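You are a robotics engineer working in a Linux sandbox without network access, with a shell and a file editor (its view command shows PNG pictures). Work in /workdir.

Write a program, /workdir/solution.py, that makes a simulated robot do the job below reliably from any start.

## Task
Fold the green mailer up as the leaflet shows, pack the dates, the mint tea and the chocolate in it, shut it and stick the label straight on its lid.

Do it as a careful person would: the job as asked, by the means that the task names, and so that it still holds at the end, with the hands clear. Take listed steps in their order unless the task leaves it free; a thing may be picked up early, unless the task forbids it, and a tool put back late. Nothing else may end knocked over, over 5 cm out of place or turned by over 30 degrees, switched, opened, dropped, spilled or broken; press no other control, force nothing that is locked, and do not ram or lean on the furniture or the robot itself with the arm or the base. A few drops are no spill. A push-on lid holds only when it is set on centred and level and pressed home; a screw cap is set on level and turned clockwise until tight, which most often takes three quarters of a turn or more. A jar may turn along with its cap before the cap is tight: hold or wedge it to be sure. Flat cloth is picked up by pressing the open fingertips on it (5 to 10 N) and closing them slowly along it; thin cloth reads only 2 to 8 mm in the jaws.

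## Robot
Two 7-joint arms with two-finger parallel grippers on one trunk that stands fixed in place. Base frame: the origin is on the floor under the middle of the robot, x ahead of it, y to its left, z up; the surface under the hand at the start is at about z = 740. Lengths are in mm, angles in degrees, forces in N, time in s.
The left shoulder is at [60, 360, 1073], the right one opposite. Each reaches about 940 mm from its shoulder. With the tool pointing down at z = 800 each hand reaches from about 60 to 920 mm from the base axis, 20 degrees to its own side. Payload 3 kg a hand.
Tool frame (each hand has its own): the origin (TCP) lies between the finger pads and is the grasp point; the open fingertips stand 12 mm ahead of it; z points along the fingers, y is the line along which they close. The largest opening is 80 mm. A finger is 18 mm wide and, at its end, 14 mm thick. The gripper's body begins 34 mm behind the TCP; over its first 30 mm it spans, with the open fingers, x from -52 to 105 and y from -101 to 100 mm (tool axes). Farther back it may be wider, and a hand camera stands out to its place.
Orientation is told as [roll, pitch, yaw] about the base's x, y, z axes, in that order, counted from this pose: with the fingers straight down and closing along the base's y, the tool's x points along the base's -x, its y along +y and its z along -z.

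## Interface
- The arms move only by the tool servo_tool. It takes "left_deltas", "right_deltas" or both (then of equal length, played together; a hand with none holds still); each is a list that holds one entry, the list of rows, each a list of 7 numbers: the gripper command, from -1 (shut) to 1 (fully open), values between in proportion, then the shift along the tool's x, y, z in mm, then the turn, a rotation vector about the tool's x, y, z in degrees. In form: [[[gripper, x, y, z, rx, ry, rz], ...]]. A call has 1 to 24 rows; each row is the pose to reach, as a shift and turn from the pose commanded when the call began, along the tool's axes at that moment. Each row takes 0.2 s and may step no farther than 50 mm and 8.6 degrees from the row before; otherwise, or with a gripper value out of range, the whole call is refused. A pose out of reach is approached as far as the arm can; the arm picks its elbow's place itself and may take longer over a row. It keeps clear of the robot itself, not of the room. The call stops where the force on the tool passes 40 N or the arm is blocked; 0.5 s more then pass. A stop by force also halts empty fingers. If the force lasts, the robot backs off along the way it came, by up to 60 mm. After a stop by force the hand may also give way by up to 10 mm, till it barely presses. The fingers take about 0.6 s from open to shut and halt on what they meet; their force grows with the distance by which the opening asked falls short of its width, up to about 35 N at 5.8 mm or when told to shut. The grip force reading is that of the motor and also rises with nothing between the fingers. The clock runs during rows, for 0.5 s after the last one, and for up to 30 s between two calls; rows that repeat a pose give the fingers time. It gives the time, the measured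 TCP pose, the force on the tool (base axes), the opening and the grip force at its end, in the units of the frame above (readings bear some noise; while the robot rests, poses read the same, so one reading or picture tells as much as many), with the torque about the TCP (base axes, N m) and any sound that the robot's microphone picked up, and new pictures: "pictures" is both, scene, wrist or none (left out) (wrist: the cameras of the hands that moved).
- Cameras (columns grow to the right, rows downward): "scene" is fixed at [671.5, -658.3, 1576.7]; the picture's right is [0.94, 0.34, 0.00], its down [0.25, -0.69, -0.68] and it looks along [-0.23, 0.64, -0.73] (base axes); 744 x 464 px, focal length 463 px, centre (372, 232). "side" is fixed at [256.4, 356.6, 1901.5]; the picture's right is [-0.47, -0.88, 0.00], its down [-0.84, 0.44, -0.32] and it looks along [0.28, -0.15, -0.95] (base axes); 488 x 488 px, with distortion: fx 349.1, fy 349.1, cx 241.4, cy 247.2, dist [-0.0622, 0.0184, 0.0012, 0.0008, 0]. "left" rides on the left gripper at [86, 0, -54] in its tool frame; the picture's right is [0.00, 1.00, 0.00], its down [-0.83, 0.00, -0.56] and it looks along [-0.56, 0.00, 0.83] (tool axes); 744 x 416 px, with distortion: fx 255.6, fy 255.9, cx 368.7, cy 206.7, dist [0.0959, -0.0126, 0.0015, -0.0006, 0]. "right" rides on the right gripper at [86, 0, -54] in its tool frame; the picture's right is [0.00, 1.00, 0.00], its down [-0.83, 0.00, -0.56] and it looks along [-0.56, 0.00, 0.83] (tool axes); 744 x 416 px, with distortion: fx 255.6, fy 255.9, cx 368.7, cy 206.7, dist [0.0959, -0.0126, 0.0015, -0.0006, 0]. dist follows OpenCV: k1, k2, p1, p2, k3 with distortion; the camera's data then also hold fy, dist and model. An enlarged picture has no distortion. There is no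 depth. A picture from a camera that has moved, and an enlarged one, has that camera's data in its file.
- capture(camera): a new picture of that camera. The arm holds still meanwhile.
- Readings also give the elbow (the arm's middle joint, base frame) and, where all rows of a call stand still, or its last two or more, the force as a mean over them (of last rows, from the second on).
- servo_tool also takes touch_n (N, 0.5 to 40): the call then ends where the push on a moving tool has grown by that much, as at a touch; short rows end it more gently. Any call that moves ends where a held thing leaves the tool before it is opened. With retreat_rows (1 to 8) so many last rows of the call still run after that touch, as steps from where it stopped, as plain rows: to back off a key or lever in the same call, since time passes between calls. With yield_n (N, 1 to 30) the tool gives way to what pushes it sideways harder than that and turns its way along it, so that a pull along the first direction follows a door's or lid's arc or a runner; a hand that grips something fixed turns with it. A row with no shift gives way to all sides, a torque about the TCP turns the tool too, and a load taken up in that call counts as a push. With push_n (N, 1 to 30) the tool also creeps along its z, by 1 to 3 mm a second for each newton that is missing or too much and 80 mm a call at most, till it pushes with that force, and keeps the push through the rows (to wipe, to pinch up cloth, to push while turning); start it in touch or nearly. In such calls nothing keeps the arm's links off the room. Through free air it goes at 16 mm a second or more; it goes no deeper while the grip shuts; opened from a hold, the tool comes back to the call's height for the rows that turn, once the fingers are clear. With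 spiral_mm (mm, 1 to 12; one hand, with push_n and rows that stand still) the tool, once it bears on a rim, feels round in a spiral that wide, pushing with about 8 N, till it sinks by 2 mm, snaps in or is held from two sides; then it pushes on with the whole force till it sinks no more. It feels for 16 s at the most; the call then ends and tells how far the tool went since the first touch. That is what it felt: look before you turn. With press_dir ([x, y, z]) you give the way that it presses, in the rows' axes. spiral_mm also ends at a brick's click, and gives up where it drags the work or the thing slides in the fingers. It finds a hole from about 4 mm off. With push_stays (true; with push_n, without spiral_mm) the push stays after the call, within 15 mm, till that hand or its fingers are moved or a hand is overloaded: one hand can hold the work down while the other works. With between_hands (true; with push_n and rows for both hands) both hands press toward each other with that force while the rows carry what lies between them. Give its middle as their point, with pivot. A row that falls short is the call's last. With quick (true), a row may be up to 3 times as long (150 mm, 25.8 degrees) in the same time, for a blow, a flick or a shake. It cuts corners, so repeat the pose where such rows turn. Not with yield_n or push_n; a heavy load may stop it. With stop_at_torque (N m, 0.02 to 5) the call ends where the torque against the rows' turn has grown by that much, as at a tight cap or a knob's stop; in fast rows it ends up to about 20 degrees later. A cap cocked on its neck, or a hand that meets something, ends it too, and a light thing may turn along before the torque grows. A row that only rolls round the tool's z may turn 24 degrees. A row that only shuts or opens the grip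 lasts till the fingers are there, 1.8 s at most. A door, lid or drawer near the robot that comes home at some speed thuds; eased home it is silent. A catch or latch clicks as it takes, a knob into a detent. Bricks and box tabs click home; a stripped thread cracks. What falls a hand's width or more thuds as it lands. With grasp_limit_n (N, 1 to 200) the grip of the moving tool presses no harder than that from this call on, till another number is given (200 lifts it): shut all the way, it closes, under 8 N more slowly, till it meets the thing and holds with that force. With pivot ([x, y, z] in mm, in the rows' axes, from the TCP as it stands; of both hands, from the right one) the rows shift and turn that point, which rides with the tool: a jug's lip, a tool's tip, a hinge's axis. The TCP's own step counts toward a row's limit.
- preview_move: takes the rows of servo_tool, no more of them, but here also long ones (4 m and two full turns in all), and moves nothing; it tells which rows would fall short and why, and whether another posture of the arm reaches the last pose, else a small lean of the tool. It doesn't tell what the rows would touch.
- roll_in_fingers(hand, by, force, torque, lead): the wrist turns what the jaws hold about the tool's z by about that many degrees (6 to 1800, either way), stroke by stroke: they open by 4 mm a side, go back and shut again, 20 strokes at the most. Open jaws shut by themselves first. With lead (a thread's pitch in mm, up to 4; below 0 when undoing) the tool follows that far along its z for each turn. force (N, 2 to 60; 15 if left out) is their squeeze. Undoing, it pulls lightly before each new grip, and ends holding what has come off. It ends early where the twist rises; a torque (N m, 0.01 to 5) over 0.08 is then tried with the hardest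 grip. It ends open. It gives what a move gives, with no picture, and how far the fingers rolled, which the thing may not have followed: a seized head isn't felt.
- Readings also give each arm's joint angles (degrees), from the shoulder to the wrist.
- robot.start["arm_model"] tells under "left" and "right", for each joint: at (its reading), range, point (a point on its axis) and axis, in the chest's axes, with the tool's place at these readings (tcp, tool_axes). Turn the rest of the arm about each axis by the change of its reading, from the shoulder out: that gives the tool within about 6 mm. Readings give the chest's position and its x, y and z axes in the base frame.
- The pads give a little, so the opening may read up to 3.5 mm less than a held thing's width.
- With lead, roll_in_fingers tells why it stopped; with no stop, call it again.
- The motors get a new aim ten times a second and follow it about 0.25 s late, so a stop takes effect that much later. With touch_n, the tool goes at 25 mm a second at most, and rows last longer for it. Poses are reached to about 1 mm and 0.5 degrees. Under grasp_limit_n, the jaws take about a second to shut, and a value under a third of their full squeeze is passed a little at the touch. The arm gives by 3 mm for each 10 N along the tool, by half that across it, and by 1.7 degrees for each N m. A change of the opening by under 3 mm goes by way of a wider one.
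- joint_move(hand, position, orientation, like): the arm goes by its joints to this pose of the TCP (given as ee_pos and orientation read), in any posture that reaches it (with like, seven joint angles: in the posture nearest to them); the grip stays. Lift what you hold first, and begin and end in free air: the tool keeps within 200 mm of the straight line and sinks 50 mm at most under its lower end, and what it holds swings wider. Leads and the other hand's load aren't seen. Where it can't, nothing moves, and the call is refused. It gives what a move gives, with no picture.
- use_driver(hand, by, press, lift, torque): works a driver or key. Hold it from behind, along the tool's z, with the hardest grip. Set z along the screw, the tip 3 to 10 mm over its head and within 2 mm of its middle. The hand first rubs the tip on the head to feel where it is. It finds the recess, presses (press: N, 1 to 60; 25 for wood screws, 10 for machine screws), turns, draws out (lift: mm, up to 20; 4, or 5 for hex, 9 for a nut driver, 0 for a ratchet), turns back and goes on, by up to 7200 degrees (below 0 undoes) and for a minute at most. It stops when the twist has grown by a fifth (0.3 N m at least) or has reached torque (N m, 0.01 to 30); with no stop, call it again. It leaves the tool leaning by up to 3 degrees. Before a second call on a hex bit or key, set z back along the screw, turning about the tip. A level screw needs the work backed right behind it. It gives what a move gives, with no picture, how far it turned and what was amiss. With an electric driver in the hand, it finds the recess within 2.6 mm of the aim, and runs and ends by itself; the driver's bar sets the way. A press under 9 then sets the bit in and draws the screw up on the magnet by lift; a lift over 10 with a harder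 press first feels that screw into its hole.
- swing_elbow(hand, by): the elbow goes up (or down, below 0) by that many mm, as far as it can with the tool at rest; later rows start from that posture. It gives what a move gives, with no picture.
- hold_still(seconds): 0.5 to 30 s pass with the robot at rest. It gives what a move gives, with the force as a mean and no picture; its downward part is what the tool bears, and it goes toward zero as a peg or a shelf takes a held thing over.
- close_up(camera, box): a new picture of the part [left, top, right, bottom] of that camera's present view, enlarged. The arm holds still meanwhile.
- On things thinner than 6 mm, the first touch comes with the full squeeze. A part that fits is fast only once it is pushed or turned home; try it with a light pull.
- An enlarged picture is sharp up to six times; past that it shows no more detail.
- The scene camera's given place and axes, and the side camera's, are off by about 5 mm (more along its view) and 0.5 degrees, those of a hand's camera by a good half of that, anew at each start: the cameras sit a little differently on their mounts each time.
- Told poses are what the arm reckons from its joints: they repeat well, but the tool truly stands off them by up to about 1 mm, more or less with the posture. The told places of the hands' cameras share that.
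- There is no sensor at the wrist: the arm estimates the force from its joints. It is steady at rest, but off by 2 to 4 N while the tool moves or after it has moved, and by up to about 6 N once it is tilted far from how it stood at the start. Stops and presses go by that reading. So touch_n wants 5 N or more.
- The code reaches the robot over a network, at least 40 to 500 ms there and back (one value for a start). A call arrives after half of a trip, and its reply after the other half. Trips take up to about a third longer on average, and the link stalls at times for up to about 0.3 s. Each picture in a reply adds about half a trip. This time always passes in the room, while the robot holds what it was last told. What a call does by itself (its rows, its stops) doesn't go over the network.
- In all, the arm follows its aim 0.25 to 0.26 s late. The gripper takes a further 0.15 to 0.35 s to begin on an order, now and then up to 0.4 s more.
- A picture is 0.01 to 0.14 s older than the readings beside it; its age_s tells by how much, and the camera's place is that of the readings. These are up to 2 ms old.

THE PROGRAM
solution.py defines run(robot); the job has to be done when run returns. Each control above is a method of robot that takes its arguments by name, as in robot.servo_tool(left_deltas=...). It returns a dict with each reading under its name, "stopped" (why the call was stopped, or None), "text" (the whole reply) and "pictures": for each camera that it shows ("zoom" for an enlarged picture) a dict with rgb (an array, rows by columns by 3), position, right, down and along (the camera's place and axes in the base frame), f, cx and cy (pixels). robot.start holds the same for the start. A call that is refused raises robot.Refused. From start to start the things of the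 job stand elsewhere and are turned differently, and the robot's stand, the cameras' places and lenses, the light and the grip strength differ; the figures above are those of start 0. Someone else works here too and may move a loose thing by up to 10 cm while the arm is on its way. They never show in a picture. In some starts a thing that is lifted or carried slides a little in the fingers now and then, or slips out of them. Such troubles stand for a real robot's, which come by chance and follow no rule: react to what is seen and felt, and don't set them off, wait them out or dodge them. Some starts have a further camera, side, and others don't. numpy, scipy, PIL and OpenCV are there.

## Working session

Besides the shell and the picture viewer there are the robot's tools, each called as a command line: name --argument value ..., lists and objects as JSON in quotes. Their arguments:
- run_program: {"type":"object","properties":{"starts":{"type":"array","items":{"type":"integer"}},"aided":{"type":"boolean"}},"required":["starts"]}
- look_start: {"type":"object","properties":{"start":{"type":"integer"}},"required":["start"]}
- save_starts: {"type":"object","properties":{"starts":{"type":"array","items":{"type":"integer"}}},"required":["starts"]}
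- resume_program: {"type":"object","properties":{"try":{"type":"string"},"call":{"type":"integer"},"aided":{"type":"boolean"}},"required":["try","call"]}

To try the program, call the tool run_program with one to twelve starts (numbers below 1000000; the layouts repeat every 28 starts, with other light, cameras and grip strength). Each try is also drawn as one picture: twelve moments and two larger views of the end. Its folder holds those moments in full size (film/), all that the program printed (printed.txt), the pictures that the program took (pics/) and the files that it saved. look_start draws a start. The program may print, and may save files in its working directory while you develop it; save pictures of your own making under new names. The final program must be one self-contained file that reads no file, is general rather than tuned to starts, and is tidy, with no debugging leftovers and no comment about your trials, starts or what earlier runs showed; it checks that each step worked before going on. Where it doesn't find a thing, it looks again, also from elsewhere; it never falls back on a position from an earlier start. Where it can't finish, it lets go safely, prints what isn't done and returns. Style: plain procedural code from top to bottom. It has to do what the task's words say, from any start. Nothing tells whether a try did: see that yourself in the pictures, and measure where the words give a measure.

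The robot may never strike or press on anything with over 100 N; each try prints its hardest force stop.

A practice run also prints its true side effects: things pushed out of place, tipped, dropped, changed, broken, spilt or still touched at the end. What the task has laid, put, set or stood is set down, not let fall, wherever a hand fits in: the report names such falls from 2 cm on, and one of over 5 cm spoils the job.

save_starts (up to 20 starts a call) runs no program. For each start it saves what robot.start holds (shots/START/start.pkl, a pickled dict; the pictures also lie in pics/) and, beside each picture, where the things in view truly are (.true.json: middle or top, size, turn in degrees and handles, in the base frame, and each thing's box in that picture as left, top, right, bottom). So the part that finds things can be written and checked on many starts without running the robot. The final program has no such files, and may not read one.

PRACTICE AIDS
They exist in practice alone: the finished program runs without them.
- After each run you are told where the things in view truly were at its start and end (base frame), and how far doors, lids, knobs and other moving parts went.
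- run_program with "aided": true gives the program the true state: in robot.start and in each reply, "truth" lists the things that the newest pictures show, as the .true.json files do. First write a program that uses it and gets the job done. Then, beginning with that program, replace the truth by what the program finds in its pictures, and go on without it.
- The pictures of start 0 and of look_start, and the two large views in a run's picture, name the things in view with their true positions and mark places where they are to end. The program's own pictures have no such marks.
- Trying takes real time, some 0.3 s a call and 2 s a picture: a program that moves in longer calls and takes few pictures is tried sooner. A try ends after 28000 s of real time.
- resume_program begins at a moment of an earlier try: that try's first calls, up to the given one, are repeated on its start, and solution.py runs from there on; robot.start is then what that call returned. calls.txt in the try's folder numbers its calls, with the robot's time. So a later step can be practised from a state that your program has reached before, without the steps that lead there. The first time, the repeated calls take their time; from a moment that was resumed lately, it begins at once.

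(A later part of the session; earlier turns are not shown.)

```bash
cd /workdir && wc -l src/* && cat src/80_label.py && cat x/lb3.py && cat x/lbik.py
```

```text
  265 src/10_base.py
  235 src/20_vision.py
  165 src/30_find.py
   91 src/40_room.py
  159 src/50_hold.py
  294 src/60_fold.py
  268 src/70_lid.py
   99 src/80_label.py
   71 src/90_run.py
 1647 total

# ---------------------------------------------------------------- the label

LABEL_Y = -15  # its place on the lid
LID_TOP = HEIGHT + 2.5


def corner_pinch():
    """The tool, in the label's frame, with its pads flat on the label's near right corner."""
    return at(0, 0, 0, -90, lx=-90, frame=shift(0, -LABEL_PINCH, 0) @ turn(z=rig.slant))[0]


def take_label():
    """Pinch the corner that stands out from the feeder; the pads tilt only the way that the label bends."""
    def reach(back, z, grip):
        return frame @ shift(5, 0, z) @ turn(y=48) @ corner_pinch() @ shift(0, 0, -back), grip

    frame = room.places['label']
    for height, span in ((130, 130), (260, 300), (130, 130)):
        settle('right', at(40, 0, height, lx=15, grip=0 if rig.slant else 80, frame=shift(*frame[:3, 3])))
        views = [picture('right')]
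        found = find_label(views, frame[:2, 3], span)
        if found is None and rig.slant:
            return  # it was taken before a setback and still clings to the lower finger
        if found is not None:
            frame = room.places['label'] = found
            if height < 200:
                break
    frame = fit_label(views, frame, (10, 10, 1, 0.01, 0.01, 10))[1]
    x, y = frame[:2, 3] - SHOULDER['right']
    rig.slant = np.clip(np.degrees(np.arctan2(y, x)) + 25 - yaw_of(frame), 45, 55)
    settle('right', at(-20, -60, 120, 0, ly=-35, grip=28, frame=shift(*frame[:3, 3])), reach(50, 30, 28), step=25)
    frame = fit_label(views + [picture('right')], frame, (5, 5, 1, 0.01, 0.01, 3))[1]
    go('right', reach(35, 0, 28), reach(0, 0, 28), reach(0, 13.5, 28), step=4)
    go('right', *[reach(0, 13.5, 0)] * 8, reach(0, 30, 0), step=2)
    go('right', reach(5, 85, 0), step=10)


def label_on_lid():
    flat = mailer() @ shift(-LABEL_PINCH, LABEL_Y, LID_TOP)
    return fit_label([picture(hand) for hand in SIDE], flat, (8, 8, 2, 2, 3, 10))


def stick_label(attempt):
    """Lay the label's far edge on the lid, pin it with the left hand and draw the right one away."""
    def held(slope, tilt, above=0):
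        chord = 35 + LABEL_PINCH - 2.4 * np.radians(1.6 * max(0, tilt - slope)) ** 2
        x, z = (39, LID_TOP + above) + chord * unit(180 - slope)
        return mailer() @ shift(x, LABEL_Y, z) @ turn(y=tilt)

    def pin(z):
        return at(36, LABEL_Y + 12, z, -90, ly=20, grip=FIST)

    look()
    if attempt:
        with suppress(Setback):
            return label_on_lid()
    settle('left', at(70, 80, 170, -135, lx=18, ly=18, grip=80))
    take_label()
    grasp = corner_pinch()
    settle('right', (held(54, 48, 50) @ grasp, None), (held(54, 48, 12) @ grasp, None), step=25)
    views = [picture('left')]
    known.update(fit(BOX, views, known, {'x': 3, 'y': 3, 'yaw': 2}))
    x, y, _, _, _, yaw = fit_label(views, held(54, 54, 12), (8, 8, 1, 2, 5, 15))[0]
    grasp = np.linalg.inv(shift(x, y, 0) @ turn(z=yaw)) @ grasp
    go('right', *[(held(*place) @ grasp, None) for place in ((54, 48, 6), (53, 48), (43, 51), (34, 55), (25, 58))], step=2)
    go('left', pin(150), pin(100), step=20)
    go('left', pin(LID_TOP + 7), step=5)
    keep_pushing('left', 10)
    go('right', by('right', grip=8), wait=4)
    go('right', by('right', x=-8, y=-32), step=2)
    park('right', by('right', y=-120, z=80))
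    park('left', by('left', z=40))


def press_label(attempt):
    """Measure how the label lies, and press all of it on with the fingertips."""
    def press(x, grip):
        top = LID_TOP - (WALL_X - x) / 20  # the shut lid slopes a little into the box
        rest = [at(x, y, top + 9, grip=grip)] * (1 if grip == rig.grip['left'] else 4)
        go('left', by('left', z=12), *rest, at(x, y, top + 3.5), step=13)
        bear_down('left', 10)

    look({'lid': (79, 94)})
    (*_, skew), frame = label_on_lid()
    middle, y, _ = into(mailer(), out_of(frame, (LABEL_PINCH, 0, 0)))
    settle('right', by('right', y=-100))
    settle('left', at(middle + 27, y, LID_TOP + 20, grip=FIST))
    for grip in (FIST, 34):
        for x in middle + np.linspace(27, -27, 5):
            press(x, grip)
    press(10, 80)
    go('left', by('left', x=-13), step=2, wait=2)  # draws the back wall upright, as it sways under the presses
    park('left', by('left', z=60))
    park('right')
    look({'lid': (79, 94)})
    require('lid', 81)
    print(f'The label lies {abs(skew):.1f} degrees off square.')

_go=go
def go(hand,*way,**o):
    if len(way)==9:
        _go(hand,*way[:8],**o); P=rig.aim[hand]; F=room.places['label']@shift(17.4,0,0); R=F[:3,:3]; out=[]
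        for a,z in [(0,0),(.33,0),(.67,0),(1,0)]+[(1,z) for z in range(2,17,2)]:
            _go(hand,(F@shift(0,0,z)@turn(y=a*_D.var)@np.linalg.inv(F)@P,0),swing=4); rig.robot.capture(camera='right'); t=_D.fresh.get('label') or {}
            out.append(f"{a*_D.var:.0f},{z}:{np.round(rig.reply['right_contact_force']@R).astype(int)[[0,2]].tolist()}t{t.get('tilt')}{[round(v-815) for v in t.get('foot_top_z',[])]}")
        for i in(0,6): print(f'LAB',*out[i:i+6])
        return
    _go(hand,*way,**o)
STEPS[1:]=[('pinch',1,lambda a:take_label())]
_run2=run
def run(robot):
    _D.var={5549:18,4570:30,4852:40}[round(robot.start['left_ee_pos'][0]*10)]; _run2(robot)
import sys; sys.path.insert(0,'/workdir')
exec(open('/workdir/ld.py').read())
import model
from lay import truth
def CP(s): return at(0,0,0,-90,lx=-90,frame=shift(0,-LABEL_PINCH,0)@turn(z=s))[0]
for name in ('old',(40,45),(45,45),(50,45),(50,55)):
    res=[]
    for i in range(28):
        T=truth(i)['label']; F=shift(*T['centre'])@turn(z=T['yaw']+90)@shift(-LABEL_PINCH,0,0)
        x,y=F[:2,3]-SHOULDER['right']; sl=np.clip(np.degrees(np.arctan2(y,x))+25-yaw_of(F),45,55)
        if name=='old': reach=lambda b,z: at(-b,0,z,-90,lx=-55,frame=F@shift(0,-LABEL_PINCH,0)@turn(z=sl))
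        else: reach=lambda b,z: (F@shift(2,0,z+6)@turn(y=name[0])@CP(min(sl,name[1]))@shift(0,0,-b),None)
        rig.aim['right']=at(460,-240,920,frame=np.eye(4),ly=-15)[0]; rig.grip['right']=0
        q=model.ik('right',[10,0,0,140,0,45,0],rig.aim['right'][:3,3],rig.aim['right'][:3,:3],80)[0]
        P=shift(*F[:3,3]); M=shift(470,-30,740)
        rows=rows_through({'right':[at(40,0,130,lx=15,frame=P),at(-20,-60,120,0,ly=-35,frame=P),reach(45,45),reach(35,1),reach(0,1),reach(0,85),(M@shift(4,-15,173)@turn(y=48)@CP(45),None)]},25,8)['right']
        Q=[];E=[];L=[]
        for p,_ in rows:
            q,ep,er=model.ik('right',q,p[:3,3],p[:3,:3]); Q.append(q); E.append(ep+er); L.append(model.lowest(model.arm_parts('right',q,34)))
        Q=np.array(Q); m=np.minimum(Q-model.RANGE[:,0],model.RANGE[:,1]-Q).min(0)
        res.append((round(m.min()),f'j{m.argmin()+1}',i,round(max(E),1),round(min(L)[0]),min(L)[1],round(Q[:,3].min())))
    print(name,*[' '.join(map(str,r)) for r in sorted(res)[:4]],'low',min(r[4] for r in res),'j4min',min(r[6] for r in res),'err',max(r[3] for r in res),sep=' | ')
```

```bash
cd /workdir && cat src/10_base.py src/90_run.py mk.py ed.py
```

```text
"""Fold the green mailer, pack the three goods, shut it and stick the label on its lid.

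Lengths are in mm, angles in degrees, forces in N. The mailer's frame has its origin on the table
under the middle of the base panel, x toward the lid, y to the left and z up.
"""
from contextlib import suppress
from types import SimpleNamespace

import cv2
import numpy as np
from scipy import ndimage
from scipy.spatial.transform import Rotation

SIDE = {'left': 1, 'right': -1}
OTHER = {'left': 'right', 'right': 'left'}
SHOULDER = {'left': (60, 360), 'right': (60, -360)}
TABLE_Z = 740.0
DOWN = np.diag([-1.0, 1.0, -1.0, 1.0])  # the tool with its fingers straight down
TIP = (0, 0, 12)                        # the fingertips in the tool's frame
FIST = 2                                # the opening of fingers that push and hold nothing
BACK = 16                               # the backs of such fingers, from the tool's axis

HALF_CARD = 1.5   # half of the card's thickness
WALL_X = 51.3     # creases of the front and the back wall
WALL_Y = 103.0    # creases of the outer side walls
HEIGHT = 73.0     # of the walls
LID_DEPTH = 99.3
TUCK_DEPTH = 66.4

rig = SimpleNamespace(robot=None, reply=None, aim={}, grip={}, holds={}, pushes={},
                      carried=None, latched=[], clicked=False, slant=None)
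room = SimpleNamespace(places={})  # where the things lie, and how far each spot is from them
known = {}  # all that was measured: the mailer's pose and folds, the cameras' seats


class Setback(Exception):
    """A step did not work."""


# ---------------------------------------------------------------- geometry

def unit(angle):
    return np.array([np.cos(np.radians(angle)), np.sin(np.radians(angle))])


def wrap(angle, middle=0.0, period=360.0):
    return (angle - middle + period / 2) % period - period / 2 + middle


def ramp(value, start, end):
    return np.clip((value - start) / (end - start), 0, 1)


def shift(x, y, z):
    pose = np.eye(4)
    pose[:3, 3] = x, y, z
    return pose


def turn(x=0.0, y=0.0, z=0.0):
    """The turn by a rotation vector."""
    pose = np.eye(4)
    pose[:3, :3] = cv2.Rodrigues(np.radians([x, y, z]))[0]
    return pose


def turn_of(pose):
    return Rotation.from_matrix(pose[:3, :3]).as_rotvec(degrees=True)


def yaw_of(pose):
    return np.degrees(np.arctan2(pose[1, 0], pose[0, 0]))


def apart(a, b):
    """How far two poses differ: by their places, or by how far their turn moves the hand's body."""
    return max(np.linalg.norm(a[:3, 3] - b[:3, 3]), 1.7 * np.linalg.norm(turn_of(a.T @ b)))


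def out_of(pose, points):
    return np.asarray(points) @ pose[:3, :3].T + pose[:3, 3]


def into(pose, points):
    return (np.asarray(points) - pose[:3, 3]) @ pose[:3, :3]


def unit_rows(vectors):
    return vectors / np.maximum(np.linalg.norm(vectors, axis=-1, keepdims=True), 1e-9)


def mailer(values=known):
    return shift(values['x'], values['y'], values['z']) @ turn(z=values['yaw'])


# ---------------------------------------------------------------- motion

def at(x, y, z, yaw=0, lx=0, ly=0, grip=None, point=TIP, frame=None):
    """A waypoint with a point of the tool at (x, y, z); the hand leans by lx, ly toward +x, +y."""
    frame = mailer() if frame is None else frame
    posture = turn(y=lx) @ turn(x=-ly) @ turn(z=yaw) @ DOWN
    return frame @ shift(x, y, z) @ posture @ shift(*-np.array(point, float)), grip


def by(hand, x=0, y=0, z=0, grip=None):
    """A waypoint shifted from the hand's present aim along the mailer's axes."""
    return shift(*mailer()[:3, :3] @ [x, y, z]) @ rig.aim[hand], grip


def measured(hand):
    pose = shift(*rig.reply[hand + '_ee_pos'])
    pose[:3, :3] = Rotation.from_euler('xyz', rig.reply[hand + '_orientation'], degrees=True).as_matrix()
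    return pose @ DOWN


def tip(hand):
    return into(mailer(), out_of(measured(hand), TIP))


def downward(hand):
    return (-rig.aim[hand][2, :3]).tolist()


def opening(hand):
    return rig.reply[hand + '_grip_width']


def coordinates(hand, pose):
    """Place, lean and yaw of a pose, with the yaw on the side to which the wrist can turn."""
    up = -pose[:3, 2]
    lean = unit_rows(np.cross([0, 0, 1], up)) * np.degrees(np.arccos(np.clip(up[2], -1, 1)))
    yaw = wrap(yaw_of(turn(*-lean) @ pose @ DOWN), SIDE[hand] * (0.9 * np.linalg.norm(lean) - 50))
    return np.r_[pose[:3, 3], lean[:2], yaw]


def pose_from(c):
    return shift(*c[:3]) @ turn(c[3], c[4]) @ turn(z=c[5]) @ DOWN


def rows_through(ways, step, swing):
    """Each hand's rows through its waypoints, in time with the other; fast legs ease out."""
    rows = {hand: [(rig.aim[hand], rig.grip[hand])] for hand in ways}
    for leg in range(max(map(len, ways.values()))):
        legs, length, angle = {}, 0, 0
        for hand, way in ways.items():
            pose, grip = way[min(leg, len(way) - 1)]
            a, b = coordinates(hand, rows[hand][-1][0]), coordinates(hand, pose)
            legs[hand] = a, b, rows[hand][-1][1] if grip is None else grip
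            probes = [pose_from(c) for c in np.linspace(a, b, 5)]
            angle = max(angle, *[4 * np.linalg.norm(turn_of(p.T @ q)) for p, q in zip(probes, probes[1:])])
            length = max(length, np.linalg.norm(b[:3] - a[:3]))
        count = max(1, int(np.ceil(max(length / step, angle / swing) - 1e-3)))
        shares = [i / count for i in range(1, count)]
        if length / count > 14:
            shares += [1 - 0.4 / count, 1 - 0.12 / count]
        for hand, (a, b, grip) in legs.items():
            rows[hand] += [(pose_from(a + share * (b - a)), grip) for share in shares + [1]]
    return {hand: rows[hand][1:] for hand in ways}


def delta(hand, pose, grip):
    change = np.linalg.inv(rig.aim[hand]) @ pose
    return np.r_[np.clip(grip / 40 - 1, -1, 1), change[:3, 3], turn_of(change)].tolist()


def move(ways, step=40, swing=8, wait=0, retreat=True, **options):
    """Move hands through their waypoints by at most `step` and `swing` a row, then rest `wait` rows."""
    rows = {hand: way + way[-1:] * wait for hand, way in rows_through(ways, step, swing).items()}
    done, total = 0, max(map(len, rows.values()))
    rig.pushes = {hand: force for hand, force in rig.pushes.items() if hand not in ways}
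    while done < total:
        deltas = {hand + '_deltas': [[delta(hand, *row) for row in rows[hand][done:done + 24]]] for hand in ways}
        reply = rig.reply = rig.robot.servo_tool(**deltas, **options)
        trouble = reply['stopped']
        rig.clicked |= 'click' in str(reply.get('heard'))
        for hand in ways:
            rig.aim[hand], rig.grip[hand] = rows[hand][done:done + 24][-1]
            short = apart(rig.aim[hand], measured(hand)) if f'{hand} hand out of reach' in reply['text'] else 0
            if trouble or 'push_n' in options or short > 3:
                rig.aim[hand] = measured(hand)
            if short > 10:
                trouble = 'a pose is out of reach'
        if not trouble:
            done += 24
        elif trouble.startswith('stopped in row ') and got_over(trouble, ways):
            done += max(1, int(trouble.split()[3].strip(':')) - 1)
        else:
            rig.aim = {hand: measured(hand) for hand in SIDE}
            if retreat and any(f'({hand} hand)' in trouble for hand in ways):
                move({hand: [row_before(hand, rows[hand][:done + 24])] for hand in ways}, step=10, retreat=False)
            raise Setback(trouble)


def got_over(trouble, moving):
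    """Two stops do no harm: card that slides off a pushing hand, and a single jolt in the holding hand."""
    for hand, force in rig.pushes.items():
        if hand not in moving and f'({hand} hand)' in trouble and 'force' in trouble:
            rig.aim[hand] = measured(hand)
            keep_pushing(hand, force)
            del rig.pushes[hand]
            return True
    return 'held thing left' in trouble and not rig.carried and not any(hand in rig.holds for hand in moving)


def row_before(hand, rows):
    """A waypoint a little way back along the rows on which a hand got stuck."""
    distances = [apart(pose, measured(hand)) for pose, _ in rows]
    passed = [index for index in range(np.argmin(distances)) if distances[index] > 25]
    return rows[max(passed, default=0)][0], None


def go(hand, *way, **options):
    move({hand: way}, **options)


def settle(hand, *way, **options):
    """Move to a place in free air and there take the aim from the readings, as a press offsets it."""
    go(hand, *way, wait=2, **options)
    if apart(rig.aim[hand], measured(hand)) > 1:
        rig.aim[hand] = measured(hand)


def feel(hand, waypoint, step=2):
    """Move toward a waypoint until the hand touches something."""
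    with suppress(Setback):
        go(hand, waypoint, step=step, touch_n=7, retreat=False)


def bear_down(hand, force):
    """Aim below the surface until the give of the arm makes up the force."""
    goal = rig.reply[hand + '_contact_force'][2] + force
    for _ in range(5):
        missing = goal - rig.reply[hand + '_contact_force'][2]
        if abs(missing) > 2.5:
            go(hand, by(hand, z=-0.3 * missing), step=2, wait=1)


def keep_pushing(hand, force, already=0):
    """Push straight down until the hand moves again, also through stops of the other hand."""
    bear_down(hand, 0.7 * force - already)
    go(hand, by(hand), wait=4, push_n=force, push_stays=True, press_dir=downward(hand))
    rig.pushes[hand] = force


def unwind(hand, position, orientation):
    """Go to a pose with the arm in its plain posture, if there is a way."""
    with suppress(rig.robot.Refused):
        rig.reply = rig.robot.joint_move(hand=hand, position=list(position), orientation=list(orientation),
                                         like=[-SIDE[hand] * 10, 0, 0, 140, 0, 45, 0])
        rig.aim[hand] = measured(hand)


def raise_elbow(hand):
    """Undo the drift of an arm's posture, which would lead its wrist into the stops later on."""
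    if abs(rig.reply[hand + '_joint angles'][2]) > 30:
        with suppress(rig.robot.Refused):
            rig.reply = rig.robot.swing_elbow(hand=hand, by=200)
    _, pitch, twist, *_ = rig.reply[hand + '_joint angles']
    if abs(twist) > 30 and abs(pitch) < 20:
        unwind(hand, rig.reply[hand + '_ee_pos'], rig.reply[hand + '_orientation'])


def dwell(seconds):
    rig.reply = rig.robot.hold_still(seconds=seconds)


# ---------------------------------------------------------------- the job

def free_hands(attempt):
    for hand in sorted(SIDE, key=lambda hand: hand in rig.holds):
        let_go(hand)
    look()


STEPS = [
    ('finding the things', 3, survey),
    ('raising the front wall', 8, raise_front_wall),
    ('raising the back wall', 8, raise_back_wall),
    ('folding the back wall', 4, fold_back_wall),
    ('straightening the lid', 4, straighten_lid),
    ('folding the front wall', 4, fold_front_wall),
    ('changing hands', 4, free_hands),
    ('folding the left ears', 4, fold_ears, 'left'),
    ('rolling the left wall in', 6, roll_side_wall, 'left'),
    ('changing hands', 4, free_hands),
    ('folding the right ears', 4, fold_ears, 'right'),
    ('rolling the right wall in', 6, roll_side_wall, 'right'),
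    ('folding the right wing', 4, fold_wing, 'right'),
    ('changing hands', 4, free_hands),
    ('folding the tuck flap', 4, fold_tuck),
    ('folding the left wing', 4, fold_wing, 'left'),
    ('opening the lid wide', 4, open_lid),
    *[(f'packing the {name}', 6, pack, name) for name in GOODS],
    ('changing hands', 4, free_hands),
    ('shutting the lid', 4, shut_lid),
    ('sticking the label on', 4, stick_label),
    ('pressing the label down', 4, press_label)]


def clear_away():
    """Let go with the working hand, then with the holding one; a hand that is hemmed in gets further turns."""
    busy = sorted(SIDE, key=lambda hand: hand in rig.holds)
    for hand in busy * 3:
        try:
            if hand in busy:
                let_go(hand)
                busy.remove(hand)
        except (Setback, rig.robot.Refused):
            rig.carried = None
            if tip(hand)[2] > 120:
                unwind(hand, (480, SIDE[hand] * 360, TABLE_Z + 300), (0, 0, 0))


def perform(what, tries, step, *arguments):
    """Do one step; after a setback let go, look afresh and try again. Tells whether it worked."""
    for attempt in range(tries):
        try:
            if attempt and step is not survey:
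                look(thorough=True)
            step(attempt, *arguments)
            return True
        except (Setback, rig.robot.Refused) as setback:
            print(f'Setback in {what}: {setback}')
            clear_away()
    return False


def run(robot):
    rig.robot, rig.reply = robot, robot.start
    for hand in SIDE:
        rig.aim[hand], rig.grip[hand] = measured(hand), opening(hand)
    for index, step in enumerate(STEPS):
        if not perform(*step):
            print('Not done:', '; '.join(step[0] for step in STEPS[index:]))
            return
    print('The mailer is folded, packed, shut and labelled.')
"""mk.py final | [stop=N] [tries=N] [from=RUN:STEP]"""
import sys,glob,pickle,zlib,base64,numpy as np
a=dict(x.split('=') for x in sys.argv[1:] if '=' in x)
s=''.join(open(f).read() for f in sorted(glob.glob('/workdir/src/*.py')))
if 'final' not in sys.argv:
    st=None
    if 'from' in a:
        r,k=a['from'].split(':'); d=sorted(glob.glob(f'/workdir/runs/{r}*'))[0]; x=pickle.load(open(f'{d}/state{k}.pkl','rb'))
        x['room']={k:(v.round().astype(np.int16) if isinstance(v,np.ndarray) and v.ndim==2 and v.size>100 else v) for k,v in x['room'].items()}
        st=base64.b64encode(zlib.compress(pickle.dumps(x))).decode(); print('resume',d.split('/')[-1],'call',x['n'])
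    s+=open('/workdir/dev.py').read()+f"_STOP={a.get('stop',99)}; _TRIES={a.get('tries',9)}; _STATE={st!r}\n"
    if 'add' in a: s+=open(a['add']).read()
open('/workdir/solution.py','w').write(s); compile(s,'solution.py','exec')
import glob
def rep(a,b,n=1):
    hit=[f for f in sorted(glob.glob('/workdir/src/*.py'))+['/workdir/dev.py'] if a in open(f).read()]
    assert hit, 'NOT FOUND: '+a[:70]
    assert n!=1 or (len(hit)==1 and open(hit[0]).read().count(a)==1), 'MANY: '+a[:70]
    for f in hit: s=open(f).read(); open(f,'w').write(s.replace(a,b))
def fn(name,text):
    """replace a top-level function of src"""
    import re
    for f in sorted(glob.glob('/workdir/src/*.py')):
        s=open(f).read(); m=re.search(r'^def '+name+r'\(.*?(?=^\n\n\S|\Z)',s,re.S|re.M)
        if m:
            new=text.strip('\n')+'\n' if text.strip() else ''
            open(f,'w').write((s[:m.start()]+new+s[m.end():]+('\n' if m.end()==len(s) else '')).replace('\n\n\n\n\n','\n\n\n').replace('\n\n\n\n','\n\n\n')); return
    raise Exception('no '+name)
```

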